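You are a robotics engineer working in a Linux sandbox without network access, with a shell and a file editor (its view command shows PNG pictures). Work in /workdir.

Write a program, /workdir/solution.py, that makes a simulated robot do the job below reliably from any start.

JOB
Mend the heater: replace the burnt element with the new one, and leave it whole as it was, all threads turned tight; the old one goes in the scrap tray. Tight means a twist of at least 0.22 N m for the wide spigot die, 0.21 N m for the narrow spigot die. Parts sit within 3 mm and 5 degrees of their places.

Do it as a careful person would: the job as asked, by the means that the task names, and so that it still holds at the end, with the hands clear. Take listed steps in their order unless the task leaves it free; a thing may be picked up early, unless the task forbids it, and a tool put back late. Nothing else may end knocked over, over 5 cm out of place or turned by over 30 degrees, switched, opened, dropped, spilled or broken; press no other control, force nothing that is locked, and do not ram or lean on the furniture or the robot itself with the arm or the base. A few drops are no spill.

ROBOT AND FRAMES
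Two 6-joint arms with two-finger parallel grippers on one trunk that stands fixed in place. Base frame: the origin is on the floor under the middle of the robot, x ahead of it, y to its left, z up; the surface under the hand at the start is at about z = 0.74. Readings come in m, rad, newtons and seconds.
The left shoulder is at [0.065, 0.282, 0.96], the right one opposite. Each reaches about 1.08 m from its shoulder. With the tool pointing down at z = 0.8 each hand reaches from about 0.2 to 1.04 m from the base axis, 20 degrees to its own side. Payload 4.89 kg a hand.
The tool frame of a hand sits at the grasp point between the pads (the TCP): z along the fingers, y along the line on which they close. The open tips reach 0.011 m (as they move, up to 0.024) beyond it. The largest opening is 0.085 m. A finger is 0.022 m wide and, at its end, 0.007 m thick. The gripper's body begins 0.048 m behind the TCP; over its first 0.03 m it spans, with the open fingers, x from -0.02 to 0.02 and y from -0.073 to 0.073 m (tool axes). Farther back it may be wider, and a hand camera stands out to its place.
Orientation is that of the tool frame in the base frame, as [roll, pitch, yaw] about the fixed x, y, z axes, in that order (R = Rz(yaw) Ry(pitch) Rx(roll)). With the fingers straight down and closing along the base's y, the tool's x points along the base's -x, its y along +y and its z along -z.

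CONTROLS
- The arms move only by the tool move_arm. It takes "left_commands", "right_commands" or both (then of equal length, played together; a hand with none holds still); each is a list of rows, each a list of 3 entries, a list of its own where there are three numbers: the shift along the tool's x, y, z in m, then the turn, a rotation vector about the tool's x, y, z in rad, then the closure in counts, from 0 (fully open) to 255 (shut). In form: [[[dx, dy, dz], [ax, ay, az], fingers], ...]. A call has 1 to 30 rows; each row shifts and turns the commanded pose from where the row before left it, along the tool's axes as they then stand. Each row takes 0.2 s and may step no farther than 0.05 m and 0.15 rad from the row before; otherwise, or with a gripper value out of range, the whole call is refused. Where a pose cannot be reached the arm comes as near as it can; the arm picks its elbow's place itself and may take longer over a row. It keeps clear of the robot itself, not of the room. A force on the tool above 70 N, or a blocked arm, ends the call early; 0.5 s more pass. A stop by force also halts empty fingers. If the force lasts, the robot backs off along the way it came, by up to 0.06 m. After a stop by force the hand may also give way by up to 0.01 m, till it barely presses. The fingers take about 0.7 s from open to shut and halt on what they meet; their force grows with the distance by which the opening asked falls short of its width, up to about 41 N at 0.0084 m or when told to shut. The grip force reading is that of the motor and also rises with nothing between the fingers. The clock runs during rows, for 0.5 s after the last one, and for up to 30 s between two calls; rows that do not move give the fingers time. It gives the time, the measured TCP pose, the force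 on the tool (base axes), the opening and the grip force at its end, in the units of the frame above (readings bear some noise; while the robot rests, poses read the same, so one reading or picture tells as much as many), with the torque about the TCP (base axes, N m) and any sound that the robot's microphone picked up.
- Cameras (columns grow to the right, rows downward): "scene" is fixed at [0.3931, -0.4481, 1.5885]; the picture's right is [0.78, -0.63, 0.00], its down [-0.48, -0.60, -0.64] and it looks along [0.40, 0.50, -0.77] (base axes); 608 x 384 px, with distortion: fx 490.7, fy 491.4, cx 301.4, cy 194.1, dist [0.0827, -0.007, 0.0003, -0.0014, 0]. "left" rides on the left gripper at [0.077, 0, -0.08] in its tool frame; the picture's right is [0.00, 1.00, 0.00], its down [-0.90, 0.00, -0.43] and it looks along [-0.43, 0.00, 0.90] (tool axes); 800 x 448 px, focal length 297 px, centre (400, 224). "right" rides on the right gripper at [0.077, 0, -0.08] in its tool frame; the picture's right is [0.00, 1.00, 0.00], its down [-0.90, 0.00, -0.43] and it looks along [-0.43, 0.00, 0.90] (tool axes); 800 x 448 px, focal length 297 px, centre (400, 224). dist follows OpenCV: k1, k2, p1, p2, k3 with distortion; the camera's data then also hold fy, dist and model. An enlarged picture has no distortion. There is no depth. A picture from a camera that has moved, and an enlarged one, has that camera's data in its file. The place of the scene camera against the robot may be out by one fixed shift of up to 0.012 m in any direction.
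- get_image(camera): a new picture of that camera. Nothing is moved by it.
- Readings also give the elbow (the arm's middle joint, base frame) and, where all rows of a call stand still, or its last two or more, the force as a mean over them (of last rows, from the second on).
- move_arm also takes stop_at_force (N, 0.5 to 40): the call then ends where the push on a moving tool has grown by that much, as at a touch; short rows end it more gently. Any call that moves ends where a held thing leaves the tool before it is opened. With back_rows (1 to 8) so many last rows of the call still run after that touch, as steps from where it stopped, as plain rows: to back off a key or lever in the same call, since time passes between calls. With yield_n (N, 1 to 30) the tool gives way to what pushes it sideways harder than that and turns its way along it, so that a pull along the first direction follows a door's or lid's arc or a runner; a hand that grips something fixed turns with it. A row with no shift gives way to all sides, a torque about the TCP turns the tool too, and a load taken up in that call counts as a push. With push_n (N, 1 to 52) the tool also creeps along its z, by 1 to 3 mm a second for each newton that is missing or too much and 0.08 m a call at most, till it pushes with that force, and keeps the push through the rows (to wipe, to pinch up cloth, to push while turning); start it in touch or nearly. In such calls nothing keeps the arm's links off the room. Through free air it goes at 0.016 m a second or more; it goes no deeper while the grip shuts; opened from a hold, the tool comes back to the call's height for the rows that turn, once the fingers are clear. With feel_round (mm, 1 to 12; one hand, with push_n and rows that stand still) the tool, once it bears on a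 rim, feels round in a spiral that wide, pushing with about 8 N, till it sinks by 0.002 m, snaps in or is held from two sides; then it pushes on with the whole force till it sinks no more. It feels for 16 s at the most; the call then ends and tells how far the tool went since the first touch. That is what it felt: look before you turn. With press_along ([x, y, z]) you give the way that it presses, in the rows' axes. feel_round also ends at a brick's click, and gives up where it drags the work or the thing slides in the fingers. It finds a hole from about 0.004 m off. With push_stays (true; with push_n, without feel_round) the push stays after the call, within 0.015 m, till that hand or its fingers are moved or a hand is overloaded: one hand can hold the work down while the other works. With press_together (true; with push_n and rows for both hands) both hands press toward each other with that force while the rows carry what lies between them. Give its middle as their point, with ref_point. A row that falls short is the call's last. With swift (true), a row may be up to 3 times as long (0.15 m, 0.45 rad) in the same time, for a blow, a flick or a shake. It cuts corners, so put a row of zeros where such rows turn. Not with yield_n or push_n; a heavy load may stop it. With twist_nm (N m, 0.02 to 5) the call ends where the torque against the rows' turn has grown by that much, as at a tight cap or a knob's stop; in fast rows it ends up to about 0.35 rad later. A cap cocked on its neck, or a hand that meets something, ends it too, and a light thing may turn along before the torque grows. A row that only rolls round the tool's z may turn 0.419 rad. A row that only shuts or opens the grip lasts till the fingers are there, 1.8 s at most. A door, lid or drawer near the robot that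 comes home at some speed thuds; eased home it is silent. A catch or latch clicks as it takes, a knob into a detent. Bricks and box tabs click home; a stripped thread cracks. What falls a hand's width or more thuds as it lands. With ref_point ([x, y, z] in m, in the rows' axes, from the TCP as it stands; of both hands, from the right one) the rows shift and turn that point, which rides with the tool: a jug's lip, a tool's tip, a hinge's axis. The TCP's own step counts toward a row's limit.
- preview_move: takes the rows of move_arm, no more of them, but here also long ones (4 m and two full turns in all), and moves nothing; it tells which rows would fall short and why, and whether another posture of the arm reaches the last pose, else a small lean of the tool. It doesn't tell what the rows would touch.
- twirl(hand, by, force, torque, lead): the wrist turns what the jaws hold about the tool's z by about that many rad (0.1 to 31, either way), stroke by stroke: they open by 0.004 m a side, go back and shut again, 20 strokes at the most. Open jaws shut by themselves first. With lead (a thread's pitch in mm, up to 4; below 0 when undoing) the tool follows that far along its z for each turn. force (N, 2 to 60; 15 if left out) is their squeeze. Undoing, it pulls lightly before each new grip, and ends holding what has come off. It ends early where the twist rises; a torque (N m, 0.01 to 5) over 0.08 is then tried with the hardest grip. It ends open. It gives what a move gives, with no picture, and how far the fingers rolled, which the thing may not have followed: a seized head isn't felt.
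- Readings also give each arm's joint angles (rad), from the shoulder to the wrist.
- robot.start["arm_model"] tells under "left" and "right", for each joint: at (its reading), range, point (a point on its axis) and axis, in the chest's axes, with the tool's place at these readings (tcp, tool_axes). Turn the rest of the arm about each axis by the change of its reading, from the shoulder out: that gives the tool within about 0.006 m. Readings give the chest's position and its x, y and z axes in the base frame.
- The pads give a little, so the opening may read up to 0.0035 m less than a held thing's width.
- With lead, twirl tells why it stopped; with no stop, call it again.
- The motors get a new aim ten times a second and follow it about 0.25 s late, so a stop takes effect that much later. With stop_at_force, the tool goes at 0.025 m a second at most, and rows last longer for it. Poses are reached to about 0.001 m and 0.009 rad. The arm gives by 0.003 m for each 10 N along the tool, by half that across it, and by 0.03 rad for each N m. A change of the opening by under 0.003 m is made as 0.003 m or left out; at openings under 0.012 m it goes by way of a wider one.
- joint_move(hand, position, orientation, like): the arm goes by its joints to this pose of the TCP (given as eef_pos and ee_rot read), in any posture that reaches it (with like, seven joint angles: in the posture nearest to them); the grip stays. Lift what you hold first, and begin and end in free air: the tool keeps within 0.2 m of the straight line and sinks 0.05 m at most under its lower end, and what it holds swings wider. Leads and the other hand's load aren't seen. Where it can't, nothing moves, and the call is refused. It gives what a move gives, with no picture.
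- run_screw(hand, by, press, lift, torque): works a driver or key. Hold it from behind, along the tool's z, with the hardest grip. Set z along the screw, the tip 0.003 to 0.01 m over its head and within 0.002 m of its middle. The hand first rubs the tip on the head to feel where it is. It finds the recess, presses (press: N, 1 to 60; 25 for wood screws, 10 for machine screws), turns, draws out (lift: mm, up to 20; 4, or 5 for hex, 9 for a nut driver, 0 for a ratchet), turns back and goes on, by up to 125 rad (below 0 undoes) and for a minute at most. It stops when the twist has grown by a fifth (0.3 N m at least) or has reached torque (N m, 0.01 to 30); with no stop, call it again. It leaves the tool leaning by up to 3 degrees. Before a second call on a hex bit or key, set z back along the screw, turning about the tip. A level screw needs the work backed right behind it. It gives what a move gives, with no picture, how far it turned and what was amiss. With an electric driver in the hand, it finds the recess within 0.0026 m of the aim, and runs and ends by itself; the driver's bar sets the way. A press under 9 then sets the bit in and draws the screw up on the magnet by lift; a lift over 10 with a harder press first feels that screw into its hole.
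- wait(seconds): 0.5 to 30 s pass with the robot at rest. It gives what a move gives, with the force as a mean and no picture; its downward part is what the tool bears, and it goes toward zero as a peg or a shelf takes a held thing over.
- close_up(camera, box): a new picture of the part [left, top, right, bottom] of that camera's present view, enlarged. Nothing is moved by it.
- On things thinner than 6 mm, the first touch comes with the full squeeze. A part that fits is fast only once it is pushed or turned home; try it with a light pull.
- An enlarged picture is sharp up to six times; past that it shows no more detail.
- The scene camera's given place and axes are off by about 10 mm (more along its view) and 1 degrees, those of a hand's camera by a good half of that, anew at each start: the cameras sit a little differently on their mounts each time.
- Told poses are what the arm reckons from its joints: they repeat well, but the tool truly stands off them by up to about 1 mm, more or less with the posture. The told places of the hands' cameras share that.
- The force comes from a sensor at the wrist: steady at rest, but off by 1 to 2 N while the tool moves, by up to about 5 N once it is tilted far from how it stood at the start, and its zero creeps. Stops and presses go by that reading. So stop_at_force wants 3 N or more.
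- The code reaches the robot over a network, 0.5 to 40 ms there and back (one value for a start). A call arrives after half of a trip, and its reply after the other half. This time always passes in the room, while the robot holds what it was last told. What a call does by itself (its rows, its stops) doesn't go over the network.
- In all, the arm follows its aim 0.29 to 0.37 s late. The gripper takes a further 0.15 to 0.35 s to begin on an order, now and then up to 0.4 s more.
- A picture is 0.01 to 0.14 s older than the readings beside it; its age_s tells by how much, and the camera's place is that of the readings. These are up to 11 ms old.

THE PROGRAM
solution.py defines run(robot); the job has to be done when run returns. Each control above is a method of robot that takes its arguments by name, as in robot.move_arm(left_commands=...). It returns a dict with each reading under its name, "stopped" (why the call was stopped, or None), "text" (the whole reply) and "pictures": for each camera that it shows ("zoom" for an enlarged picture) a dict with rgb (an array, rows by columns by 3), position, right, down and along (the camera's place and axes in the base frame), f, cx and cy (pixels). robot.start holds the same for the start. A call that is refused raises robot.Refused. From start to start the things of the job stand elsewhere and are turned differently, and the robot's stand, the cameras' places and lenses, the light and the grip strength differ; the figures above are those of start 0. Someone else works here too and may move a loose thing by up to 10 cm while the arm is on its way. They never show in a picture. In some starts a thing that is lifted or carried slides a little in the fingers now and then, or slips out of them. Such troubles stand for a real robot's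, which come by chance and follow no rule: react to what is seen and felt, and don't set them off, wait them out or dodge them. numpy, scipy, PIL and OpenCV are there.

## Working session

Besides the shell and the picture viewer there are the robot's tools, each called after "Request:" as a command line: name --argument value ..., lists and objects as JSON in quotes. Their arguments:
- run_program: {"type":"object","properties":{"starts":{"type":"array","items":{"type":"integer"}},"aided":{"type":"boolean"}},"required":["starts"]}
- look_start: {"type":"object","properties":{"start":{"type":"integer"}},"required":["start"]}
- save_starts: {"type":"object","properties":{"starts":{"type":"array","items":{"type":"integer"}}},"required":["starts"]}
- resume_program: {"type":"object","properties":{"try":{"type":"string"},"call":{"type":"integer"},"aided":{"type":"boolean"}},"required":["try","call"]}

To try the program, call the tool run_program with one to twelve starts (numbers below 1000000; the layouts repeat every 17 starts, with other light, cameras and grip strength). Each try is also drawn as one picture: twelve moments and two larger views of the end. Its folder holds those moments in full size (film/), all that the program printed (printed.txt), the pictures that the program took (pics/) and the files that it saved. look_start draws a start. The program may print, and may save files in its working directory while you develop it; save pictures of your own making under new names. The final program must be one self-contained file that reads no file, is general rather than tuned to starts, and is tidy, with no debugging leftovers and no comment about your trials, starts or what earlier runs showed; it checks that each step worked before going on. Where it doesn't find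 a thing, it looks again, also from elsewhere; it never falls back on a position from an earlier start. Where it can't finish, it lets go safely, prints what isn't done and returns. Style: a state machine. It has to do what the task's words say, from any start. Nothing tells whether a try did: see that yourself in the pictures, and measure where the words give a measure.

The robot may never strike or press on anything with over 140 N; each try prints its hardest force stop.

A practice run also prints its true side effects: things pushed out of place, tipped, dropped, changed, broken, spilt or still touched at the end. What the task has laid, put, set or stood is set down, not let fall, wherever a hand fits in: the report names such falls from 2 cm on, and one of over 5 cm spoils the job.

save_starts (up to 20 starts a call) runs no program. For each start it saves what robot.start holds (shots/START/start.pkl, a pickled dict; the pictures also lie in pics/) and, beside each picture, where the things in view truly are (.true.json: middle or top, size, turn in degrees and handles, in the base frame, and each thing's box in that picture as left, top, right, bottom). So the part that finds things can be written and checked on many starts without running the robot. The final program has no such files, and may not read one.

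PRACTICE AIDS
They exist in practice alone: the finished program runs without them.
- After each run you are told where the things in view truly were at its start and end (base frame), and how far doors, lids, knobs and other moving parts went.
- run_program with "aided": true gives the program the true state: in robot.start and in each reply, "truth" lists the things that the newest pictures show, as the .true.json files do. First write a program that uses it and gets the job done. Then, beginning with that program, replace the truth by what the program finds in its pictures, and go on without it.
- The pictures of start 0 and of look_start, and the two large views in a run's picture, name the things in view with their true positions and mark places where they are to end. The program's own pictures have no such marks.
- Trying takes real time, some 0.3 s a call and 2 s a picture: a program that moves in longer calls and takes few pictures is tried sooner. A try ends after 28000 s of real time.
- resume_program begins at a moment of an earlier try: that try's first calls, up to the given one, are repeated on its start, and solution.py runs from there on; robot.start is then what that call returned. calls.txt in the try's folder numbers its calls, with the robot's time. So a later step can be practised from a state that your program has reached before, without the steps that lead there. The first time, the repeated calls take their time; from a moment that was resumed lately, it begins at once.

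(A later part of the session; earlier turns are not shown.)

```bash
cd /workdir; sed -n 330,640p dev/p6_job.py; cat dev/build.py dev/harness.py dev/chaos.py dev/lg.py dev/ed.py
```

```text
            return State.TAKE_STOCK
        if arm.approach(tool[:3, 3], 0.004) and distance(arm.tool, tool) > 3 * MM:
            raise Trouble(f"the fingers have met something on their way to the {part.name}")
        arm.settle(tool)
        self.grip_at(0)
        if abs(arm.gap - grasp.width) > 4 * MM:
            raise Trouble(f"the fingers have not got the {part.name}")
        gripped = part.pose if part.mounted else self.see_in_place(6 * MM)
        if gripped is None:
            raise Trouble(f"the {part.name} does not sit right in the fingers")
        part.pose, arm.grip = gripped, inverse(arm.tool) @ gripped
        if part.mounted and part.threaded:
            return State.SCREW if self.goal is Goal.HEATER else State.UNSCREW
        return State.UNCLIP if part.mounted and part is bench.shield else State.LIFT

    def see_in_place(self, leeway):
        """The pose of the part that is being taken, or None if it is no longer about where it was."""
        part, pivot = self.part, self.grasp.tool
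        tries = (part.pose, BETWEEN_PADS), (part.pose, ASKEW)
        fit = self.bench.fit([self.arm.picture(part.corners())], part, *tries, reach=5 * MM, pivot=pivot)
        return fit.pose if fit and distance(fit.pose @ pivot, part.pose @ pivot) < leeway else None

    def grip_at(self, gap):
        """Notes what the wrist's sensor reads with free fingers, then closes them."""
        self.zero, self.zero_twist = self.arm.force[2], self.arm.torque[2]
        self.arm.set_gap(gap)

    def stroke_back(self, direction, axis, gap, room=2 * math.pi):
        """Opens, winds the wrist back to make room for a stroke in this direction, and grips again."""
        arm = self.arm
        arm.set_gap(self.grasp.width + 0.01)
        back = min(arm.room_to_roll(-direction), room - arm.room_to_roll(direction))
        if back > 0:
            arm.roll(-direction * back)
        arm.settle(pose((*axis[:2], arm.position[2]), facing_down(lean_and_yaw(arm.tool)[1])))
        self.grip_at(gap)

    def comes_free(self):
        """Tries a light pull; if more than the part's own weight hangs on, gives way again."""
        arm = self.arm
        arm.shift(Z * 3.5 * MM, step=1.5 * MM)
        note('free?', self.zero - arm.force[2])  #DEV
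        if self.zero - arm.force[2] < 3.6:
            return True
        arm.shift(-Z * 3.5 * MM, step=1.5 * MM)
        return False

    def unscrew(self):
        arm, part = self.arm, self.part
        turns = 0
        for _ in range(9):
            stroke = arm.room_to_roll(-1)
            if arm.roll(-stroke, THREAD_PITCH):
                raise Trouble(f"the {part.name} does not turn")
            turns += stroke / (2 * math.pi)
            if (turns > THREAD_TURNS + 0.1 or not part.fastened) and self.comes_free():
                return State.LIFT
            self.stroke_back(-1, part.pose[:3, 3], 0)
        raise Trouble(f"the {part.name} does not come off its thread")

    def unclip(self):
        """One hand holds the heater down beside the shield while the other pulls the shield off."""
        arm, helper = self.arm, self.other(self.arm)
        helper.bear_down(HOLD_DOWN_FORCE, self.touch(helper, hold_down_pose(self.bench.heater)))
        start = arm.position[2]
        for _ in range(18):
            arm.shift(Z * 2 * MM, step=1 * MM)
            note('pull', arm.position, arm.force, arm.gap, arm.text)  #DEV
            if arm.position[2] > start + 7 * MM and self.zero - arm.force[2] < 3:
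                break
        else:
            raise Trouble("the heat shield does not come off")
        helper.shift(Z * 0.04, step=8 * MM)
        self.send_to_rest(helper)
        return State.LIFT

    def lift(self):
        bench, arm, part = self.bench, self.arm, self.part
        if not self.comes_free():
            raise Trouble(f"the {part.name} is stuck")
        level = bench.carry_level(part, part.pose)
        arm.held = part
        bench.mark(part, mounted=False)
        self.raise_to(level)
        if not self.see_grip():
            raise Trouble(f"the {part.name} cannot be made out in the fingers")
        self.raise_to(level)
        return State.SEAT if self.goal is Goal.HEATER else State.SET_DOWN

    def raise_to(self, level):
        arm = self.arm
        rise = level - self.part.corners(arm.tool @ arm.grip)[:, 2].min()
        if rise > 1.5 * MM:
            arm.shift(Z * rise, step=8 * MM)

    def see_grip(self):
        """Sees how the part sits in the fingers by now. Returns whether it could be made out."""
        bench, arm, part = self.bench, self.arm, self.part
        guess, pivot = arm.tool @ arm.grip, inverse(arm.grip)
        views = [arm.picture(part.corners(guess))]
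        fit = bench.fit(views, part, (guess, IN_GRIP), (guess, SLID), reach=3 * MM, pivot=pivot)
        if fit is None or fit.quality < SURE_FIT:
            slides = [(arm.tool @ slide @ arm.grip, SLID) for slide in slides_in_fingers()]
            fit = bench.fit(views, part, (guess, IN_GRIP), *slides, pivot=pivot)
        if fit:
            arm.grip = inverse(arm.tool) @ fit.pose
        return fit is not None

    # -- putting a part

    def carry_over(self, place):
        """Brings the part over a place. Returns whether it could be made out there."""
        arm, over = self.arm, self.bench.lifted(self.part, place)
        self.bench.travel(arm, over @ inverse(arm.grip))
        seen = self.see_grip()
        arm.settle(over @ inverse(arm.grip))
        return seen

    def let_go(self):
        self.arm.let_go(self.grasp.opening)
        self.arm.shift(-self.arm.tool[:3, 2] * self.grasp.backing)

    def set_down(self):
        bench, arm, part = self.bench, self.arm, self.part
        seen = self.carry_over(self.place)
        height = (self.place @ inverse(arm.grip))[2, 3]
        if not arm.lower(height - 0.016, 0.022):
            raise Trouble(f"the {part.name} has met no ground")
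        if seen and arm.position[2] > height + 6 * MM:
            bench.no_go += part.shape.solids_at(self.place)
            raise Trouble(f"something lies under the {part.name}")
        part.pose = self.place
        self.let_go()
        return State.VERIFY

    def seat(self):
        bench, arm, part = self.bench, self.arm, self.part
        place = bench.seat_of(part)
        if part.threaded:
            place = place @ flat_pose(0, 0, 0, heading(arm.tool @ arm.grip))
        if not self.carry_over(place):
            raise Trouble(f"the {part.name} cannot be made out in the fingers")
        if part.threaded and np.abs(apply(arm.grip, [(0, 0, 0), (0, 0, 0.03)])[:, :2]).max() > 1.5 * MM:
            raise Trouble(f"the {part.name} has shifted in the fingers")
        height = (place @ inverse(arm.grip))[2, 3] + part.stands_proud
        arm.has_heard_snap = False
        aim = arm.tool  #DEV
        arm.lower(height - 3 * MM, 0.03)
        note('seat', (arm.position[2] - height) / MM, arm.force)  #DEV
        for _ in range(4):
            if arm.position[2] > height + 1.2 * MM:
                arm.feel_round()
                note('felt', (arm.position[2] - height) / MM, (arm.position - aim[:3, 3]) @ place[:3, :3] / MM, arm.force, arm.text)  #DEV
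        if arm.position[2] > height + 1.2 * MM:
            raise Trouble(f"the {part.name} does not go onto its seat")
        arm.held = None
        bench.mark(part, mounted=True, fastened=part is bench.shield and arm.has_heard_snap)
        if part.threaded:
            return State.SCREW
        self.let_go()
        return State.CLIP if part is bench.shield and not part.fastened else State.VERIFY

    def screw(self):
        """Runs the die down its thread, the last half turn slowly, till it begins to bear."""
        arm, part = self.arm, self.part
        arm.shift(-Z * 1 * MM)
        axis, angle, brisk = arm.position.copy(), 0.0, (THREAD_TURNS - 0.5) * 2 * math.pi
        while angle < brisk + 4 * math.pi:
            if arm.room_to_roll(1) < 0.3:
                self.stroke_back(1, axis, self.grasp.width - 2.5 * MM)
            wrist = arm.wrist
            if angle < brisk - 0.2:
                stopped = arm.roll(min(arm.room_to_roll(1), brisk - angle), THREAD_PITCH, twist_nm=0.15)
            else:
                stopped = arm.roll(min(arm.room_to_roll(1), 1.8), THREAD_PITCH, step=0.06, twist_nm=0.1)
            angle += abs(arm.wrist - wrist)
            note('screw', angle, arm.position, arm.force, arm.torque, arm.wrist, arm.text[:60])  #DEV
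            if stopped or abs(arm.torque[2] - self.zero_twist) > 0.12:
                self.bench.mark(part, mounted=True, fastened=True)
                return State.TIGHTEN
        raise Trouble(f"the {part.name} does not take its thread")

    def tighten(self):
        """Grips the die anew, hard, and turns it by small steps till the twist is ample."""
        arm = self.arm
        for _ in range(4):
            self.stroke_back(1, arm.position.copy(), 0, room=1.2)
            for _ in range(40):
                twist = arm.torque[2] - self.zero_twist
                note('tighten', arm.wrist, twist)  #DEV
                if twist > TIGHT_TWIST:
                    self.let_go()
                    return State.VERIFY
                arm.roll(0.028 if twist < 0.24 else 0.014)
        raise Trouble(f"the {self.part.name} does not get tight")

    def clip(self):
        """Presses the shield home with shut fingertips."""
        arm = self.arm = self.right
        self.send_to_rest(self.left)
        arm.bear_down(CLIP_FORCE, self.touch(arm, fingertips_on(self.part)))
        note('clip', arm.has_heard_snap, arm.position, arm.force, arm.text)  #DEV
        arm.shift(Z * 0.04, step=8 * MM)
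        arm.set_gap(GAPS[-1])
        if not arm.has_heard_snap:
            raise Trouble("the heat shield has not snapped home")
        self.bench.mark(self.part, mounted=True, fastened=True)
        return State.VERIFY

    def verify(self):
        """Sees whether the part is where it was meant to go."""
        bench, arm, part = self.bench, self.arm, self.part
        if self.goal is Goal.HEATER:
            fit = bench.fit(self.look_closely(arm, part, part.pose, arm.tool), part, (part.pose, ON_SEAT))
            if fit is None or not bench.is_on_seat(part, fit.pose):
                if not part.fastened:
                    bench.mark(part, mounted=False)
                    part.lose()
                raise Trouble(f"the {part.name} does not sit on its seat")
            part.finished = True
        elif self.measure(arm, part, arm.tool) and self.goal is Goal.TRAY:
            part.finished = self.measure(arm, bench.tray, arm.tool) and bench.is_in_tray(part)
        return State.TAKE_STOCK

    # -- ending

    def check(self):
        """A last look into the tray and at the whole heater, then the hands withdraw."""
        bench, arm = self.bench, self.right
        arm.set_gap(GAPS[-1])
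        if not all(self.measure(arm, thing, arm.rest) for thing in (bench.tray, bench.burnt)):
            return State.TAKE_STOCK
        if not bench.is_in_tray(bench.burnt):
            bench.burnt.finished = False
            return State.CHOOSE
        self.measure_heater(arm, pose(bench.heater.pose[:3, 3] + Z * 0.125, DOWN))
        for arm in self.arms:
            self.send_to_rest(arm)
        print("The heater is mended.")
        return State.END

    def recover(self):
        """Frees the hands. A part that is still held goes to the mat; one that has fallen is looked for."""
        bench, arm, part = self.bench, self.arm, self.part
        arm.wait()
        if arm.has_lost_part:
            part.pose, arm.held = arm.tool @ arm.grip, None
            part.lose()
        if arm.held:
            part.pose = arm.tool @ arm.grip
            self.raise_to(bench.carry_level(part, part.pose))
            self.grasp, self.goal = self.grasp._replace(tool=inverse(arm.grip)), Goal.MAT
            for _, places in self.destinations():
                for self.place in places:
                    if bench.can_work(arm, part, self.place, self.grasp):
                        return State.SET_DOWN
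            return State.GIVE_UP
        self.clear_hands()
        if bench.heater.pose is None:
            return State.SURVEY
        return State.CALIBRATE if any(arm.heater_level is None for arm in self.arms) else State.TAKE_STOCK

    def clear_hands(self):
        if not self.arm.is_shut:
            self.arm.let_go(self.arm.gap + 9 * MM)
        for arm in (self.other(self.arm), self.arm):
            if arm.position[2] < CLEAR_HEIGHT:
                arm.shift(Z * (CLEAR_HEIGHT - arm.position[2]))

    def give_up(self):
        """Lowers what is held till it bears, lets go and withdraws."""
        try:
            if self.arm.held:
                self.arm.held = None
                self.arm.lower(TABLE_LEVEL, 0.1)
            self.clear_hands()
            for arm in self.arms:
                self.send_to_rest(arm)
        except (Trouble, self.arm.robot.Refused) as trouble:
            print(trouble)
        print("Not done:", ", ".join(part.name for part in self.bench.parts if not part.finished) or "the last check")
        return State.END


def fingertips_on(part):
    """The tool pose that puts the shut fingertips on the middle of a part's top."""
    return pose(apply(part.pose, Z * (part.size[2] + tip_reach(0))), DOWN)


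def hold_down_pose(heater):
    """The tool pose, slanting away from the shield, that puts a fingertip's edge on the plate beside it."""
    slant = heater.pose[:3, :3] @ rot(Y, math.radians(35)) @ facing_down(math.pi)
    return pose(apply(heater.pose, (-0.014, 0, 0.024)) - slant @ (0.011, 0, tip_reach(0)), slant)


def reconcile(thing, views, sightings):
    """The thing's pose at its known level, and the camera's mount error, that explain the sightings."""
    spread = np.array((0.02, 0.02, 1e-5, 1e-5, 1e-5, 0.1) + MOUNT)

    def misses(x):
        corners = thing.corners(thing.pose @ nudge(x[:6] * spread[:6]))
        mount_error = nudge(x[6:] * spread[6:])
        return np.concatenate([(view.project(corners, view.told @ mount_error) - seen).ravel() / 10
                               for view, seen in zip(views, sightings)] + [x])

    x = least_squares(misses, np.zeros(12)).x * spread
    return thing.pose @ nudge(x[:6]), nudge(x[6:])


def run(robot):
    Job(robot).run()
"""build.py final | dev [resume_checkpoint] [extra.py]"""
import glob, sys, re
src = ''.join(open(f).read() for f in sorted(glob.glob('/workdir/dev/p[0-9]_*.py')))
if sys.argv[1] == 'final':
    src = ''.join(l for l in src.splitlines(True) if '#DEV' not in l)
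else:
    ck = [a for a in sys.argv[2:] if a.endswith('.pkl')]
    src += '\nRESUME = %r\n' % ('/workdir/' + ck[0] if ck else None) + open('/workdir/dev/harness.py').read()
    for a in sys.argv[2:]:
        if a.endswith('.py'): src += '\n' + open(a).read()
compile(src, 'solution.py', 'exec')
open('/workdir/solution.py', 'w').write(src)
print(len(src.splitlines()), 'lines')


# ================================================================ DEV harness
import os, pickle, sys, time, types, io, traceback
np.set_printoptions(precision=4, suppress=True, linewidth=200)
DEV = types.SimpleNamespace(calls=0, t=0.0, pics=0, t0=time.time(), truth=None, fits=[], view=None, robot=None)
SPREADS = {v: k for k, v in list(globals().items()) if isinstance(v, tuple) and len(v) == 6 and k.isupper()}


LOG = open('log.txt', 'a')
say = print


def log(*a):
    say(*a, file=LOG, flush=True)


def print(*a):
    log('>>>', *a)
    say('[%d]' % DEV.calls, *a, flush=True)


def extra(text):
    return ' | '.join(l for l in text.split('\n') if not l.startswith(('left_', 'right_', 'chest', 'time')) and 'joints allow' not in l)[:260]


def note(tag, *a):
    log('     ', tag, *[extra(x) if isinstance(x, str) else round(float(x), 4) if isinstance(x, float) else x for x in a])


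def short(T):
    r = Rotation.from_matrix(T[:3, :3]).as_euler('xyz', degrees=True)
    return '(%.1f %.1f %.1f | %.1f %.1f %.1f)' % (*T[:3, 3] * 1000, *r)


def note_fit(views, thing, guess, spread, fit):
    d = offset(guess, fit.pose) * 1000
    c = views[-1].colour(apply(fit.pose, thing.face))
    ns = [v.picture.get('n') for v in views]
    log('      fit p%s %-13s %-10s q%.2f s%.2f %s d=%s col=%s' % (','.join(map(str, ns)), thing.name, SPREADS.get(tuple(spread)), fit.quality, fit.share, short(fit.pose), d.round(1), None if c is None else c.astype(int)))
    for view in views:
        DEV.fits.append(dict(n=view.picture.get('n'), name=thing.name, guess=guess, spread=spread, pose=fit.pose, q=fit.quality, camera=view.camera, blinds=view.blinds, hand=view.hand, shape=thing.shape.__dict__ if thing.name == 'heater' else None))


def note_calibration(arm, views, heater, fit):
    log('      calibrated', arm.side, 'q%.2f' % fit.quality, short(fit.pose), (offset(np.eye(4), fit.mount_error) * 1000).round(1))
    for v in views:
        f = Fit(heater.shape, fit.pose, [v], IN_FIXTURE, 2 * MM)
        log('        view', v.picture.get('n'), 'q%.2f' % f.quality, (offset(fit.pose, f.pose) * 1000)[[0, 1, 5]].round(2))


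class Saver(pickle.Pickler):
    def persistent_id(self, o):
        if o is DEV.robot: return ('robot', '')
        if isinstance(o, enum.Enum): return ('enum', type(o).__name__ + '.' + o.name)
        if isinstance(o, (type, types.FunctionType)) and globals().get(o.__name__) is o and o.__module__ == __name__: return ('name', o.__name__)


class Loader(pickle.Unpickler):
    def persistent_load(self, p):
        return DEV.robot if p[0] == 'robot' else eval(p[1])


def note_state(job, state):
    log('[%d t%.0f r%.0f] %s %s %s %s' % (DEV.calls, DEV.t, time.time() - DEV.t0, state.name, job.part and job.part.name, job.goal and job.goal.name, job.arm.side))
    try:
        os.makedirs('ck', exist_ok=True)
        with open('ck/%d_%s.pkl' % (DEV.calls, state.name), 'wb') as f:
            Saver(f).dump((job, state, DEV.calls, DEV.pics))
    except Exception as e:
        log('checkpoint failed', e)
    if len(job.troubles) >= 16: raise SystemExit('too many troubles')
    if 'on_state' in globals(): on_state(job, state)


class Spy:
    def __init__(self, robot):
        self.inner, self.start, self.Refused = robot, robot.start, robot.Refused

    def __getattr__(self, name):
        def call(**kw):
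            r = getattr(self.inner, name)(**kw)
            DEV.calls += 1
            DEV.t = r.get('time_s', DEV.t)
            if name not in ('get_image', 'close_up') and (r.get('stopped') or 'heard' in r['text']):
                if 'heard' in r['text'] or not ('stop_at_force' in kw or 'twist_nm' in kw): log('      !! call', DEV.calls, extra(r['text']))
            for p in (r.get('pictures') or {}).values():
                DEV.pics += 1
                p['n'] = DEV.pics
                os.makedirs('v', exist_ok=True)
                cv2.imwrite('v/%03d.png' % DEV.pics, p['rgb'][..., ::-1])
                pickle.dump(({k: v for k, v in p.items() if k != 'rgb'}, r.get('truth')), open('v/%03d.pkl' % DEV.pics, 'wb'))
                if r.get('truth'):
                    things = r['truth']['things'] if isinstance(r['truth'], dict) else r['truth']
                    seen = DEV.truth = DEV.truth or {}
                    for t in things:
                        now = (t.get('centre'), t['yaw'], t.get('tilt'))
                        if 'centre' in t and seen.get(t['name']) != now: log('      truth', t['name'], *now, t.get('foot_top_z'))
                        seen[t['name']] = now
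            return r
        return call


def run(robot):
    DEV.robot = Spy(robot)
    try:
        if RESUME:
            job, state, DEV.calls, DEV.pics = Loader(open(RESUME, 'rb')).load()
            if 'on_resume' in globals(): state = on_resume(job, state) or state
            job.run(state)
        else:
            Job(DEV.robot).run()
    except SystemExit as e:
        log('exit', e)
    except Exception:
        print(traceback.format_exc())
    finally:
        pickle.dump(DEV.fits, open('fits.pkl', 'wb'))
        print('done: calls', DEV.calls, 'sim', DEV.t, 'real %.0f' % (time.time() - DEV.t0))
# dev only: drop carried parts at random points to exercise recovery
import random
CHAOS = types.SimpleNamespace(rng=None, drops=0, p=0.4, most=5)
_follow = Arm.follow
def follow(self, path):
    if CHAOS.rng is None: CHAOS.rng = random.Random(SEED + int(self.robot.start['pictures']['left']['rgb'][::7, ::7].astype(int).sum()))
    if self.held and len(path) > 5 and CHAOS.drops < CHAOS.most and CHAOS.rng.random() < CHAOS.p:
        CHAOS.drops += 1
        steps = [offset(a, b) for a, b in zip(path, path[1:])]
        k = CHAOS.rng.randrange(1, min(6, len(steps))) if CHAOS.rng.random() < 0.5 else CHAOS.rng.randrange(1, len(steps))
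        log('      CHAOS drop', self.held.name, 'at row', k, 'of', len(steps))
        wide = round(float(np.interp(self.gap + 0.012, GAPS, CLOSURES)))
        rows = [[list(map(float, s[:3])), list(map(float, s[3:])), 255 if i < k else wide] for i, s in enumerate(steps[:k + 2])] + [[[0, 0, 0], [0, 0, 0], wide]] * 2
        held, self.held, self.closure = self.held, None, wide
        for i in range(0, len(rows), 30): self.read(self.robot.move_arm(**{self.side + '_commands': rows[i:i + 30]}))
        self.shift(Z * 0.035)
        self.held = held
        self.grip = inverse(self.tool) @ moved(self.tool @ self.grip, -Z * 0.035)
        self.set_gap(0)
    _follow(self, path)
Arm.follow = follow
SEED = 1
"""lg.py run from to [minq]  - log between calls"""
import sys, re
run, a, b = sys.argv[1], int(sys.argv[2]), int(sys.argv[3]); minq = float(sys.argv[4]) if len(sys.argv) > 4 else 0.3
on = False
for l in open('/workdir/runs/%s/log.txt' % run):
    m = re.match(r'\[(\d+) ', l)
    if m: on = a <= int(m[1]) <= b
    m = re.search(r' q(\d\.\d\d) ', l)
    if on and not (m and float(m[1]) < minq): print(re.sub(r' +', ' ', l.rstrip())[:230])
def sub(f, a, b, n=1):
    f = '/workdir/dev/' + f; s = open(f).read(); assert a in s, (f, a)
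    assert n == 0 or s.count(a) == 1, ('ambiguous', f, a)
    open(f, 'w').write(s.replace(a, b))
def between(f, a, b, new):
    f = '/workdir/dev/' + f; s = open(f).read(); i = s.index(a); j = s.index(b, i + 1) if b else len(s)
    open(f, 'w').write(s[:i] + new + s[j:])
```

```bash
cd /workdir; ls runs | tail -25; python3 dev/lg.py 017_start12 0 70 0.25 | head -90; cat dev/lib.py; cat dev/ck.py; cat dev/t4.py; cat dev/base.py 2>/dev/null | head -30
```

```text
015_start13
015_start14
015_start15
015_start2
015_start4
016_start0
016_start10
016_start12
016_start13
016_start14
016_start15
016_start2
016_start3
016_start4
016_start5
017_start1
017_start11
017_start12
017_start14
017_start16
017_start4
017_start6
017_start7
017_start8
017_start9
[0 t0 r0] SURVEY None None right
 truth element [0.91, -0.18, 0.76] -77.0 0 [0.748, 0.772]
 truth flat plate half [0.884, 0.063, 0.799] -90.0 0 [0.794, 0.804]
 truth perforated heat shield [0.884, -0.028, 0.799] -90.0 0 [0.787, 0.81]
 truth wide spigot die [0.884, 0.04, 0.819] -90.0 0 [0.804, 0.834]
 truth narrow spigot die [0.884, 0.106, 0.819] -90.0 0 [0.804, 0.834]
 truth scrap tray [0.799, -0.203, 0.762] -90.0 0 [0.75, 0.775]
 truth grooved plate half [0.884, 0.041, 0.797] -90.0 0 [0.78, 0.814]
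 truth rework kit board [0.894, 0.042, 0.765] -90.0 0 [0.74, 0.789]
 fit p3 heater ROUGH q0.76 s0.93 (879.0 42.2 789.4 | 0.1 -0.4 90.3) d=[ -2.4 9.1 9.4 1.5 -7.5 -20.3] col=[255 207 93]
 truth burnt element [0.884, 0.047, 0.796] -90.0 0 [0.784, 0.808]
 fit p4 heater ROUGH q0.83 s1.00 (879.6 41.6 792.5 | 0.3 0.1 89.9) d=[-1.6 7.3 12.5 6. 1.3 24.7] col=[202 163 79]
[7 t12 r23] CALIBRATE None None right
 truth rework kit leaflet [1.175, 0.058, 0.873] -89.0 0 [0.74, 1.005]
 fit p5 heater ROUGH q0.87 s0.96 (885.7 33.4 774.5 | 0.7 -0.1 89.7) d=[ 1. -0.1 -5.5 11.4 -1.2 19.8] col=[157 127 71]
 fit p6 heater ROUGH q0.79 s1.00 (876.5 39.6 774.9 | 0.3 -0.5 89.6) d=[ 1.2 -0.8 -5.1 4.9 -9.1 19.4] col=[185 150 78]
 fit p7 heater ROUGH q0.71 s1.00 (876.1 39.1 774.3 | 0.3 -0.5 89.6) d=[-1.3 -0.6 -5.7 5.1 -9.4 19.6] col=[165 133 66]
 fit p8 heater ROUGH q0.68 s0.97 (876.3 38.4 774.5 | 0.3 -0.5 89.6) d=[ 0.1 -2.7 -5.5 4.5 -8.6 19.4] col=[106 81 34]
 fit p9 heater ROUGH q0.82 s0.99 (882.3 48.1 774.0 | -0.7 0.1 89.6) d=[ -2.3 -0.7 -6. -11.6 2.3 19.3] col=[144 112 57]
 calibrated left q0.78 (884.1 40.8 778.9 | 0.0 0.0 89.8) [ 3.9 8.8 -0.5 0.7 -9.6 -6.6]
 view 5 q0.88 [ 0.11 -0. -0.09]
 view 6 q0.79 [ 0.09 -0.04 0.3 ]
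 view 7 q0.70 [-0.01 0.02 0.14]
 view 8 q0.70 [-0.15 0.07 0.42]
 view 9 q0.84 [-0.01 -0.09 -0.87]
 fit p10 heater ROUGH q0.50 s1.00 (883.7 39.7 787.5 | -1.3 -1.3 90.3) d=[ -3.9 2.2 8.6 -23.1 -22.2 30.1] col=[226 183 88]
 fit p11 heater ROUGH q0.85 s1.00 (879.7 41.7 792.1 | 0.4 0.2 89.9) d=[-2.1 8.4 13.2 7.3 2.7 23.2] col=[207 167 80]
 fit p13 heater ROUGH q0.37 s0.77 (883.7 41.5 789.8 | -0.8 0.3 85.9) d=[ -1. 12.3 10.9 -13.8 5. 5.1] col=[163 128 58]
 fit p13 heater ROUGH q0.48 s0.76 (880.3 41.7 791.8 | -0.5 -0.1 -94.2) d=[ 7.5 -8.8 12.9 -8.1 -2.5 54.6] col=[161 127 58]
 fit p13 heater ROUGH q0.28 s0.81 (880.3 41.7 787.9 | -0.1 -0.0 93.8) d=[ 4.3 1.1 9. -1.4 -0.5 -61.9] col=[160 127 57]
 fit p14 heater ROUGH q0.78 s0.92 (886.6 43.5 791.7 | -0.9 0.0 89.6) d=[ 5.8 3.7 12.8 -16.3 0.5 19.5] col=[191 153 69]
>>> CALIBRATE: the right hand has felt nothing
[44 t86 r100] RECOVER None None right
[46 t89 r103] CALIBRATE None None right
>>> CALIBRATE: the right camera does not make out the heater
[57 t104 r116] RECOVER None None right
[58 t106 r117] CALIBRATE None None right
>>> CALIBRATE: the right camera does not make out the heater
[68 t122 r131] RECOVER None None right
[69 t124 r132] CALIBRATE None None right
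>>> CALIBRATE: the right camera does not make out the heater
import glob, pickle, os, sys
for _f in sorted(glob.glob('/workdir/dev/p[0-9]_*.py')): exec(compile(open(_f).read(), _f, 'exec'))
np.set_printoptions(precision=4, suppress=True, linewidth=160)
def loadpic(f): return pickle.load(open(f, 'rb'))['pic']
def overlay(view, items, scale=1, reach=0.6e-3):
    im = cv2.resize(view.rgb[..., ::-1], None, fx=scale, fy=scale, interpolation=cv2.INTER_CUBIC).copy()
    for shape, T in items:
        e = Edges(view, shape, T, reach)
        for i in range(e.count):
            ok = e.strength[i] > 0.3 and abs(e.found[i]) < 0.7 + view.tolerance * e.scale[i]
            p = ((e.pixels[i] + 0.5) * scale - 0.5) * 8
            cv2.circle(im, (int(p[0]), int(p[1])), 9, (0, 255, 0) if ok else (0, 0, 255), -1, cv2.LINE_AA, 3)
    return im
def rectify(view, T, z, x0, x1, y0, y1, res, grid=5):
    xs = np.arange(x0, x1, res); ys = np.arange(y1, y0, -res)
    P = np.stack([*np.meshgrid(xs, ys), np.full((len(ys), len(xs)), z)], -1) * MM
    im = view.sample(view.project(apply(T, P)), view.rgb)[..., ::-1].copy()
    if grid:
        for x in range(int(math.ceil(x0 / grid)) * grid, int(x1), grid):
            for y in range(int(math.ceil(y0 / grid)) * grid, int(y1), grid):
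                cv2.circle(im, (round((x - x0) / res), round((y1 - y) / res)), 1, (0, 0, 255) if x % 10 == 0 and y % 10 == 0 else (255, 0, 0), -1)
            if x % 10 == 0: cv2.putText(im, str(x), (round((x - x0) / res) - 10, 12), 0, 0.4, (0, 255, 255), 1)
        for y in range(int(math.ceil(y0 / 10)) * 10, int(y1), 10): cv2.putText(im, str(y), (0, round((y1 - y) / res) + 4), 0, 0.4, (0, 255, 255), 1)
    return im
def tile(ims, nc, f):
    h = max(i.shape[0] for i in ims); w = max(i.shape[1] for i in ims)
    ims = [np.pad(i, ((0, h - i.shape[0]), (0, w - i.shape[1]), (0, 0))) for i in ims]
    while len(ims) % nc: ims.append(np.zeros_like(ims[0]))
    cv2.imwrite(f, np.vstack([np.hstack(ims[i:i + nc]) for i in range(0, len(ims), nc)]))
def fingers_old(T, gap):
    s = Shape(); h = gap / 2 / MM
    for k in (1, -1):
        for y0, y1, z0, z1, w in ((h, h + 8, -20, 24, 11), (h + 4, h + 24, -45, 2, 14), (h + 4, 75, -90, -20, 20)):
            s.prism(box(-w, w, min(k * y0, k * y1), max(k * y0, k * y1)), z0, z1)
    return [move_solid(T, p) for p in s.solids]
def report(shape, items):
    """mean signed miss (mm, along image normal) per edge label"""
    acc = {}
    for view, T in items:
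        e = Edges(view, shape, T, 1.0e-3)
        if not e.count: continue
        lab = np.array(shape.labels)[e.keep]
        J = np.stack([((view.project(apply(T, e.local + d * 1e-4)) - e.pixels) * e.normals).sum(1) / 0.1 for d in np.eye(3)], 1)
        for l in set(lab):
            m = (lab == l) & (e.strength > 0.3)
            if m.sum() >= 3:
                j = J[m].mean(0); k = np.abs(j[:2]).argmax()
                acc.setdefault(l, []).append('%s%+.1f(%d%%)' % ('xy'[k], np.median(e.found[m] / J[m, k]), 100 * m.sum() / (lab == l).sum()))
    L = np.array(shape.labels)
    for l in sorted(acc):
        p = shape.points[L == l] * 1000
        if np.linalg.norm(p[0] - p[-1]) > 2.5 * np.linalg.norm(p[0] - p[1]): print(l, p[0].round(0), p[-1].round(0), shape.radii[L == l][0] * 1000 or '', ' '.join(acc[l]))

SHAPES = {'wide die': lambda: die_shape(19.55), 'narrow die': lambda: die_shape(14.55), 'heat shield': shield_shape, 'flat plate': plate_shape,
          'burnt element': element_shape, 'new element': element_shape, 'scrap tray': tray_shape, 'leaflet': leaflet_shape}
def runview(run, n, fit=None):
    pic, truth = pickle.load(open('/workdir/runs/%s/v/%03d.pkl' % (run, n), 'rb'))
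    pic['rgb'] = cv2.imread('/workdir/runs/%s/v/%03d.png' % (run, n))[..., ::-1].copy()
    v = View(pic, np.eye(4))
    if fit: v.camera, v.blinds, v.hand = fit['camera'], fit['blinds'], fit['hand']
    return v
def runfits(run, n=None, name=None):
    return [f for f in pickle.load(open('/workdir/runs/%s/fits.pkl' % run, 'rb')) if n in (None, f['n']) and name in (None, f['name'])]
def shape_of(f):
    if f['shape']:
        s = Shape(); s.__dict__.update(f['shape']); return s
    return SHAPES[f['name']]()
def short(T):
    r = Rotation.from_matrix(T[:3, :3]).as_euler('xyz', degrees=True)
    return '(%.1f %.1f %.1f | %.1f %.1f %.1f)' % (*T[:3, 3] * 1000, *r)
from lib import *
import types, enum
class R:  # stand-in robot
    class Refused(Exception): pass
class Loader(pickle.Unpickler):
    def persistent_load(self, p): return R if p[0] == 'robot' else eval(p[1])
def load(f): return Loader(open('/workdir/runs/' + f, 'rb')).load()
from lib import *
import time
note_fit = note = lambda *a: None
class Rb:
    class Refused(Exception): pass
    def __init__(s, n): s.start = pickle.load(open('/workdir/shots/%d/start.pkl' % n, 'rb'))
import json
def make(n):
    job = Job(Rb(n)); b = job.bench
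    things = {}
    for f in glob.glob('/workdir/shots/%d/pics/*.true.json' % n):
        for t in json.load(open(f))['things']: things[t['name']] = t
    w = things['wide spigot die']['centre']
    b.update_heater(flat_pose(w[0], w[1], 0.78, math.pi / 2))
    b.leaflet.pose = b.heater.pose @ flat_pose(0, BOARD[0, 1] - 0.015, -0.04, -math.pi / 2)
    t = things['scrap tray']; b.tray.pose = flat_pose(*t['centre'][:2], 0.75, math.radians(t['yaw']))
    t = things['element']; b.new.pose = flat_pose(*t['centre'][:2], 0.75, math.radians(t['yaw'] + 180)) @ pose(-X * 0.0746)
    return job
if __name__ == '__main__':
  for n in map(int, sys.argv[1:]):
    t0 = time.time(); job = make(n); b = job.bench
    print('start', n, short(b.heater.pose), 'init %.1f' % (time.time() - t0))
    while True:
        t0 = time.time()
        st = job.choose()
        if st is not State.PLAN: break
        try: job.plan()
        except Trouble as e: print('   FAIL', e); break
        p, g = job.part, job.grasp
        print('  ', p.name, job.goal.name, job.arm.side, 'lean', g.lean, 'yaw', g.yaw, 'cost', g.cost, short(job.place), '%.1fs' % (time.time() - t0))
        b.mark(p, job.goal is Goal.HEATER, job.goal is Goal.HEATER)
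        if not p.mounted: p.find(job.place)
        p.finished = job.goal is not Goal.MAT
import numpy as np, pickle, cv2, math
from scipy.spatial.transform import Rotation as Rot

def down(yaw=0.0):
    """tool pointing down; yaw=0: tool x along base -x"""
    return Rot.from_euler('z', yaw).as_matrix() @ np.diag([-1.0, 1.0, -1.0])

def rx(a): return Rot.from_euler('x', a).as_matrix()
def ry(a): return Rot.from_euler('y', a).as_matrix()
def rz(a): return Rot.from_euler('z', a).as_matrix()

class Arm:
    def __init__(s, robot, name):
        s.r = robot; s.n = name
        s.last = robot.start
        s.p = np.array(robot.start[name + '_eef_pos'], float)
        s.R = Rot.from_euler('xyz', robot.start[name + '_ee_rot']).as_matrix()
        s.g = 0
    def sync(s):
        s.p = np.array(s.last[s.n + '_eef_pos'], float)
        s.R = Rot.from_euler('xyz', s.last[s.n + '_ee_rot']).as_matrix()
    def rows(s, p, R, g, step, astep):
        p = np.array(p, float)
        rv = Rot.from_matrix(s.R.T @ R).as_rotvec()
        n = max(1, int(math.ceil(np.linalg.norm(p - s.p) / step - 1e-9)), int(math.ceil(np.linalg.norm(rv) / astep - 1e-9)))
        out = []; Rc = s.R.copy()
        for i in range(n):
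            out.append([(Rc.T @ ((p - s.p) / n)).tolist(), (rv / n).tolist(), int(g)])
            Rc = Rc @ Rot.from_rotvec(rv / n).as_matrix()
        return out
```

```bash
cd /workdir; grep -h "calibrated" runs/01[4-7]*/log.txt | sed 's/  */ /g' | cut -c1-160; for r in runs/017*; do echo $r $(ls $r/ck 2>/dev/null | wc -l) $(ls $r/v | wc -l) $(ls $r); done
```

```text
 calibrated left q0.74 (784.0 40.4 780.2 | 0.0 -0.0 89.9) [-2.5 3.3 6.5 -5.3 5.3 -2.2]
 calibrated right q0.74 (784.3 40.2 780.4 | 0.0 -0.0 89.8) [-2.2 1.3 -3. -4.4 -6.3 -4.8]
 calibrated left q0.69 (783.6 39.5 780.1 | 0.0 0.0 89.9) [ 4.4 -2.1 -4.2 -3. -10.4 1.6]
 calibrated right q0.76 (783.8 39.9 780.2 | 0.0 0.0 89.9) [ 1.9 -8.2 -4.7 -8.5 9.3 4.6]
 calibrated left q0.78 (884.1 40.9 778.9 | 0.0 -0.0 89.9) [ 3.4 8.5 -0.6 -0.2 -6.9 -8.9]
 calibrated right q0.79 (884.1 40.1 780.7 | 0.0 -0.0 90.1) [-2. -2.4 12.2 -5.1 1.7 -3. ]
 calibrated left q0.71 (684.2 -59.8 779.0 | 0.0 0.0 90.1) [ 0.3 -2.2 -7.1 -6.4 -2. -5.1]
 calibrated right q0.78 (684.1 -59.8 780.3 | 0.0 0.0 89.9) [ 2.8 4.2 5.4 3.2 0.9 -1.2]
 calibrated left q0.80 (733.6 40.7 780.8 | 0.0 -0.0 90.1) [ 0.9 -2. -5.7 -16. 2.5 3.7]
 calibrated right q0.81 (733.7 39.7 779.1 | 0.0 -0.0 89.8) [-3.6 -6.2 -0.7 2.7 -3.4 0.7]
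 calibrated left q0.79 (634.2 -10.4 780.3 | 0.0 -0.0 89.9) [ 1.3 -3.5 -9.1 -0.2 7.8 4.6]
 calibrated right q0.76 (634.3 -9.9 780.6 | 0.0 -0.0 90.1) [ 0.3 1.9 -1.2 3.3 -7. -3.3]
 calibrated left q0.79 (633.9 40.2 780.0 | 0.0 0.0 90.3) [ 3.1 3.9 10.6 4.1 0.4 -0.4]
 calibrated right q0.75 (633.8 40.3 780.0 | 0.0 0.0 90.2) [-1.9 6. -2.4 0.2 -2.4 8.1]
 calibrated left q0.76 (734.1 39.8 780.3 | 0.0 0.0 90.0) [ -1.1 0.3 4.1 -1.9 -6.1 -11.8]
 calibrated right q0.79 (734.0 39.7 780.1 | 0.0 0.0 89.9) [ 6.4 -0.8 -1.1 -7.3 4.5 6. ]
 calibrated left q0.75 (783.9 40.3 780.1 | 0.0 0.0 89.8) [-2.3 3. 6.5 -5.4 4.2 -0.7]
 calibrated right q0.75 (784.4 40.2 780.5 | 0.0 -0.0 89.8) [-2. 1.5 -3. -3.3 -7.8 -4.3]
 calibrated left q0.68 (783.8 39.5 780.1 | 0.0 0.0 89.7) [ 4.6 -2.3 -4.2 -4.4 -11.2 4.1]
 calibrated right q0.76 (783.7 39.8 780.4 | 0.0 0.0 89.9) [ 2. -7.8 -4.8 -6.7 8.4 4.6]
 calibrated left q0.77 (884.1 40.9 779.0 | 0.0 -0.0 89.8) [ 3.1 9. -0.7 1.9 -5.7 -6.9]
 calibrated right q0.80 (883.9 40.1 780.8 | 0.0 -0.0 90.2) [-2.3 -2.2 12.1 -4.9 3.5 -4.1]
 calibrated left q0.70 (684.1 -59.6 779.0 | 0.0 0.0 90.1) [ 0.1 -2.1 -7. -4.8 -1.2 -5.6]
 calibrated right q0.77 (684.1 -59.9 780.3 | 0.0 0.0 89.9) [ 3.1 4.6 5.5 5. -0.3 -1.1]
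 calibrated left q0.80 (733.6 40.8 781.1 | 0.0 0.0 89.9) [ 1.8 -1.2 -6.1 -12.7 -2.3 6.2]
 calibrated right q0.79 (733.7 39.8 779.1 | 0.0 0.0 90.2) [-3.8 -6.3 -0.8 1.7 -2.2 -6. ]
 calibrated left q0.79 (634.3 -10.4 780.3 | 0.0 0.0 90.0) [ 1.2 -3.8 -9. -1.8 8. 2.4]
 calibrated right q0.76 (634.3 -9.8 780.4 | 0.0 -0.0 90.1) [ 0.2 2.1 -0.9 4.9 -6.6 -3. ]
 calibrated left q0.78 (633.8 40.2 779.9 | 0.0 0.0 90.3) [ 3. 4.4 10.8 7. 0.8 -1.1]
 calibrated right q0.74 (633.9 40.4 780.1 | 0.0 0.0 89.9) [-1.6 7.3 -2.5 6.8 -3.8 12.4]
 calibrated left q0.71 (684.0 39.8 780.2 | 0.0 0.0 89.9) [ 1.7 3.2 2.8 -13.6 -3.3 0. ]
 calibrated right q0.79 (684.0 39.6 779.7 | 0.0 0.0 89.9) [-1.5 -1. -1.6 -6.2 -0.4 -2.2]
 calibrated left q0.76 (733.9 39.7 780.0 | 0.0 -0.0 90.1) [ -1.6 0.3 4.2 -1.1 -3.9 -13.1]
 calibrated right q0.79 (733.9 39.6 780.0 | 0.0 -0.0 90.0) [ 5.9 -0.7 -1.3 -5.9 6.8 5. ]
 calibrated left q0.79 (733.9 39.7 780.0 | 0.0 0.0 90.0) [ -1.3 -1.9 -6.1 1.8 1.4 -10.2]
 calibrated right q0.77 (734.0 40.0 780.8 | 0.0 -0.0 90.2) [ 8.6 -1.1 -3.5 1.9 7.2 1.5]
 calibrated left q0.77 (683.3 40.4 779.4 | 0.0 -0.0 90.1) [-2.7 -4.4 8.6 -1.9 1.3 -1.4]
 calibrated right q0.78 (683.7 40.5 780.2 | 0.0 -0.0 90.0) [ 3.7 -0.4 -2.4 -10.8 3. 0.7]
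 calibrated left q0.78 (734.4 -10.1 780.5 | 0.0 0.0 89.9) [ 3.9 -0.6 5.3 2.5 -1.8 -7.1]
 calibrated right q0.70 (733.9 -10.3 779.8 | 0.0 0.0 90.2) [-4.2 -0.2 -7. -4.1 -2.7 -5.1]
 calibrated left q0.78 (884.1 40.8 778.9 | 0.0 0.0 89.8) [ 3.9 8.8 -0.5 0.7 -9.6 -6.6]
 calibrated left q0.80 (733.6 40.7 780.8 | 0.0 0.0 90.1) [ 1.5 -2.1 -5.8 -17.2 -0.7 3.6]
 calibrated right q0.80 (733.7 39.6 778.9 | 0.0 0.0 89.8) [-3.4 -6.1 -0.4 4.1 -4.9 -0.1]
 calibrated left q0.75 (684.2 -60.0 780.4 | 0.0 0.0 90.0) [ 5.1 -4.6 5.1 -2.4 -9.4 7.3]
 calibrated right q0.72 (684.9 -60.6 780.8 | 0.0 -0.0 89.8) [-1.4 -3.1 -1.8 3. -2.2 -1. ]
 calibrated left q0.76 (733.9 39.7 780.2 | 0.0 -0.0 90.1) [ -1.6 0.3 4.1 -1.1 -3.8 -13.6]
 calibrated right q0.79 (733.9 39.8 780.1 | 0.0 -0.0 90.0) [ 5.5 -1. -1.3 -7.8 9.6 4.3]
 calibrated left q0.79 (684.0 39.7 780.7 | 0.0 -0.0 90.1) [-1. 1.5 -1.3 0.4 -2.6 3.4]
 calibrated right q0.74 (684.3 39.9 780.3 | 0.0 0.0 89.8) [ 1.7 2.3 4.6 1.8 10.3 12.8]
 calibrated left q0.78 (684.3 40.5 779.9 | 0.0 -0.0 89.9) [-0.4 0.7 -1.5 -6.4 -3.3 -2.5]
 calibrated right q0.77 (684.0 40.2 780.2 | 0.0 -0.0 89.9) [-5.3 -1.9 -7.7 -0.3 2.2 0.8]
 calibrated left q0.80 (784.2 40.0 780.5 | 0.0 0.0 90.2) [-11.3 5.8 -0.3 5. 6.1 1.4]
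 calibrated right q0.81 (784.1 40.0 780.2 | 0.0 0.0 90.0) [-1.4 -7.1 -4.9 2. 10.4 -2.9]
 calibrated left q0.78 (784.1 40.4 780.4 | 0.0 -0.0 90.0) [ -1. -1.1 -12.1 0.7 -0.1 7.7]
 calibrated right q0.72 (783.8 41.0 780.5 | 0.0 -0.0 90.1) [ 1.7 -3.8 9.2 -1. -0. -2.4]
runs/017_start1 0 72 calls.txt film.png fits.pkl log.txt printed.txt solution.py v
runs/017_start11 60 118 calls.txt ck film.png fits.pkl log.txt printed.txt solution.py v
runs/017_start12 0 178 calls.txt film.png fits.pkl log.txt printed.txt solution.py v
runs/017_start14 0 74 calls.txt film.png fits.pkl log.txt printed.txt solution.py v
runs/017_start16 41 276 calls.txt ck film.png log.txt printed.txt solution.py v
runs/017_start4 74 306 calls.txt ck film.png log.txt printed.txt solution.py v
runs/017_start6 48 650 calls.txt ck film.png log.txt printed.txt solution.py v
runs/017_start7 93 162 calls.txt ck film.png fits.pkl log.txt printed.txt solution.py v
runs/017_start8 80 294 calls.txt ck film.png log.txt printed.txt solution.py v
runs/017_start9 94 376 calls.txt ck film.png log.txt printed.txt solution.py v
```

```bash
cd /workdir; for r in runs/016* ; do echo "== $r"; grep -h '>>>' $r/log.txt | cut -c1-110 | uniq -c; done; for r in runs/017* ; do echo "== $r"; grep -h -e '>>>' -e CHAOS $r/log.txt | cut -c1-110 | uniq -c | head -24; done
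```

```text
== runs/016_start0
      1 >>> TAKE: the fingers have not got the narrow die
      1 >>> The heater is mended.
      1 >>> done: calls 591 sim 893.9 real 1228
== runs/016_start10
      1 >>> SET_DOWN: the narrow die has slipped out of the fingers
      1 >>> The heater is mended.
      1 >>> done: calls 588 sim 933.1 real 1284
== runs/016_start12
      1 >>> CLIP: the right hand has no clear way
      1 >>> The heater is mended.
      1 >>> done: calls 660 sim 953.8 real 1373
== runs/016_start13
      1 >>> The heater is mended.
      1 >>> done: calls 555 sim 824.8 real 1165
== runs/016_start14
      2 >>> SEAT: the heat shield does not go onto its seat
      1 >>> The heater is mended.
      1 >>> done: calls 661 sim 960.9 real 1327
== runs/016_start15
      1 >>> The heater is mended.
      1 >>> done: calls 578 sim 850.6 real 1225
== runs/016_start2
      1 >>> The heater is mended.
      1 >>> done: calls 557 sim 859.2 real 1227
== runs/016_start3
      1 >>> TAKE: the fingers have not got the heat shield
      1 >>> CLIP: the heat shield has not snapped home
      1 >>> The heater is mended.
      1 >>> done: calls 685 sim 997.8 real 1404
== runs/016_start4
      2 >>> TAKE: the new element does not sit right in the fingers
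      1 >>> TAKE: the fingers have not got the new element
      2 >>> SEAT: the heat shield does not go onto its seat
      1 >>> SEAT: the heat shield has slipped out of the fingers
      2 >>> SEAT: the heat shield does not go onto its seat
      1 >>> done: calls 607 sim 860.6 real 1094
== runs/016_start5
      1 >>> TAKE: the fingers have not got the new element
      1 >>> The heater is mended.
      1 >>> done: calls 584 sim 879.7 real 1189
== runs/017_start1
      1       CHAOS drop wide die at row 23 of 29
      1 >>> SET_DOWN: the wide die has slipped out of the fingers
      1       CHAOS drop heat shield at row 2 of 10
      1 >>> SET_DOWN: the heat shield has slipped out of the fingers
     14 >>> PLAN: no hand can take the heat shield
      1 >>> done: calls 226 sim 442.6 real 711
== runs/017_start11
      1       CHAOS drop narrow die at row 1 of 30
      1 >>> SET_DOWN: the narrow die has slipped out of the fingers
      1       CHAOS drop narrow die at row 8 of 9
      1 >>> SET_DOWN: the narrow die has slipped out of the fingers
      1       CHAOS drop heat shield at row 9 of 10
      1 >>> SET_DOWN: the heat shield has slipped out of the fingers
      1       CHAOS drop burnt element at row 11 of 16
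      1 >>> SET_DOWN: the burnt element has slipped out of the fingers
     12 >>> PLAN: no hand can take the burnt element
      1 >>> done: calls 321 sim 559.7 real 806
== runs/017_start12
      1 >>> CALIBRATE: the right hand has felt nothing
     15 >>> CALIBRATE: the right camera does not make out the heater
      1 >>> done: calls 211 sim 346.4 real 322
== runs/017_start14
      1       CHAOS drop wide die at row 13 of 29
      1 >>> SET_DOWN: the wide die has slipped out of the fingers
     15 >>> PLAN: no hand can take the wide die
      1 >>> done: calls 204 sim 403.2 real 540
== runs/017_start16
      1       CHAOS drop narrow die at row 3 of 28
      1 >>> SET_DOWN: the narrow die has slipped out of the fingers
      1       CHAOS drop wide die at row 4 of 28
      1 >>> SET_DOWN: the wide die has slipped out of the fingers
      1       CHAOS drop wide die at row 3 of 5
      1 >>> SET_DOWN: the wide die has slipped out of the fingers
      1       CHAOS drop burnt element at row 12 of 16
      1 >>> SET_DOWN: the burnt element has slipped out of the fingers
      1       CHAOS drop wide die at row 4 of 11
      1 >>> SEAT: the wide die has slipped out of the fingers
      1 >>> The heater is mended.
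      1 >>> done: calls 694 sim 1072.3 real 1594
== runs/017_start4
      1       CHAOS drop burnt element at row 3 of 16
      1 >>> SET_DOWN: the burnt element has slipped out of the fingers
      1       CHAOS drop new element at row 3 of 23
      1 >>> SEAT: the new element has slipped out of the fingers
      1       CHAOS drop new element at row 1 of 21
      1 >>> SEAT: the new element has slipped out of the fingers
      1       CHAOS drop flat plate at row 3 of 15
      2 >>> SEAT: the flat plate has slipped out of the fingers
      1       CHAOS drop heat shield at row 2 of 10
      1 >>> SEAT: the heat shield has slipped out of the fingers
      1 >>> The heater is mended.
      1 >>> done: calls 750 sim 1133.3 real 1881
== runs/017_start6
      1       CHAOS drop narrow die at row 12 of 30
      1 >>> SET_DOWN: the narrow die has slipped out of the fingers
      1       CHAOS drop wide die at row 5 of 29
      1 >>> SET_DOWN: the wide die has slipped out of the fingers
      1       CHAOS drop burnt element at row 4 of 16
      1 >>> SET_DOWN: the burnt element has slipped out of the fingers
      1       CHAOS drop burnt element at row 4 of 9
      1 >>> SET_DOWN: the burnt element has slipped out of the fingers
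     11 >>> TAKE_STOCK: the burnt element is not to be found
      1 >>> PLAN: no hand can take the burnt element
      1 >>> done: calls 904 sim 4498.4 real 10105
== runs/017_start7
      1       CHAOS drop flat plate at row 1 of 15
      1 >>> SET_DOWN: the flat plate has slipped out of the fingers
      1       CHAOS drop flat plate at row 9 of 15
      1 >>> SET_DOWN: the flat plate has slipped out of the fingers
      1       CHAOS drop flat plate at row 13 of 15
      1 >>> SEAT: the flat plate has slipped out of the fingers
     13 >>> PLAN: no hand can take the flat plate
      1 >>> done: calls 409 sim 712.3 real 1058
== runs/017_start8
      1       CHAOS drop flat plate at row 10 of 15
      1 >>> SET_DOWN: the flat plate has slipped out of the fingers
      1       CHAOS drop new element at row 2 of 14
      1 >>> SEAT: the new element has slipped out of the fingers
      1       CHAOS drop new element at row 9 of 13
      1 >>> SEAT: the new element has slipped out of the fingers
      2 >>> TAKE_STOCK: the new element is not to be found
     11 >>> PLAN: no hand can take the new element
      1 >>> done: calls 536 sim 1613.5 real 3589
== runs/017_start9
      1       CHAOS drop flat plate at row 1 of 15
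      1 >>> SET_DOWN: the flat plate has slipped out of the fingers
      1       CHAOS drop flat plate at row 10 of 15
      1 >>> SET_DOWN: the flat plate has slipped out of the fingers
      1       CHAOS drop new element at row 3 of 18
      1 >>> SEAT: the new element has slipped out of the fingers
      1 >>> LIFT: the narrow die has slipped out of the fingers
      1       CHAOS drop narrow die at row 1 of 9
      1 >>> SEAT: the narrow die has slipped out of the fingers
      1       CHAOS drop narrow die at row 2 of 9
      1 >>> SEAT: the narrow die has slipped out of the fingers
      1 >>> The heater is mended.
      1 >>> done: calls 842 sim 1239.5 real 1825
```

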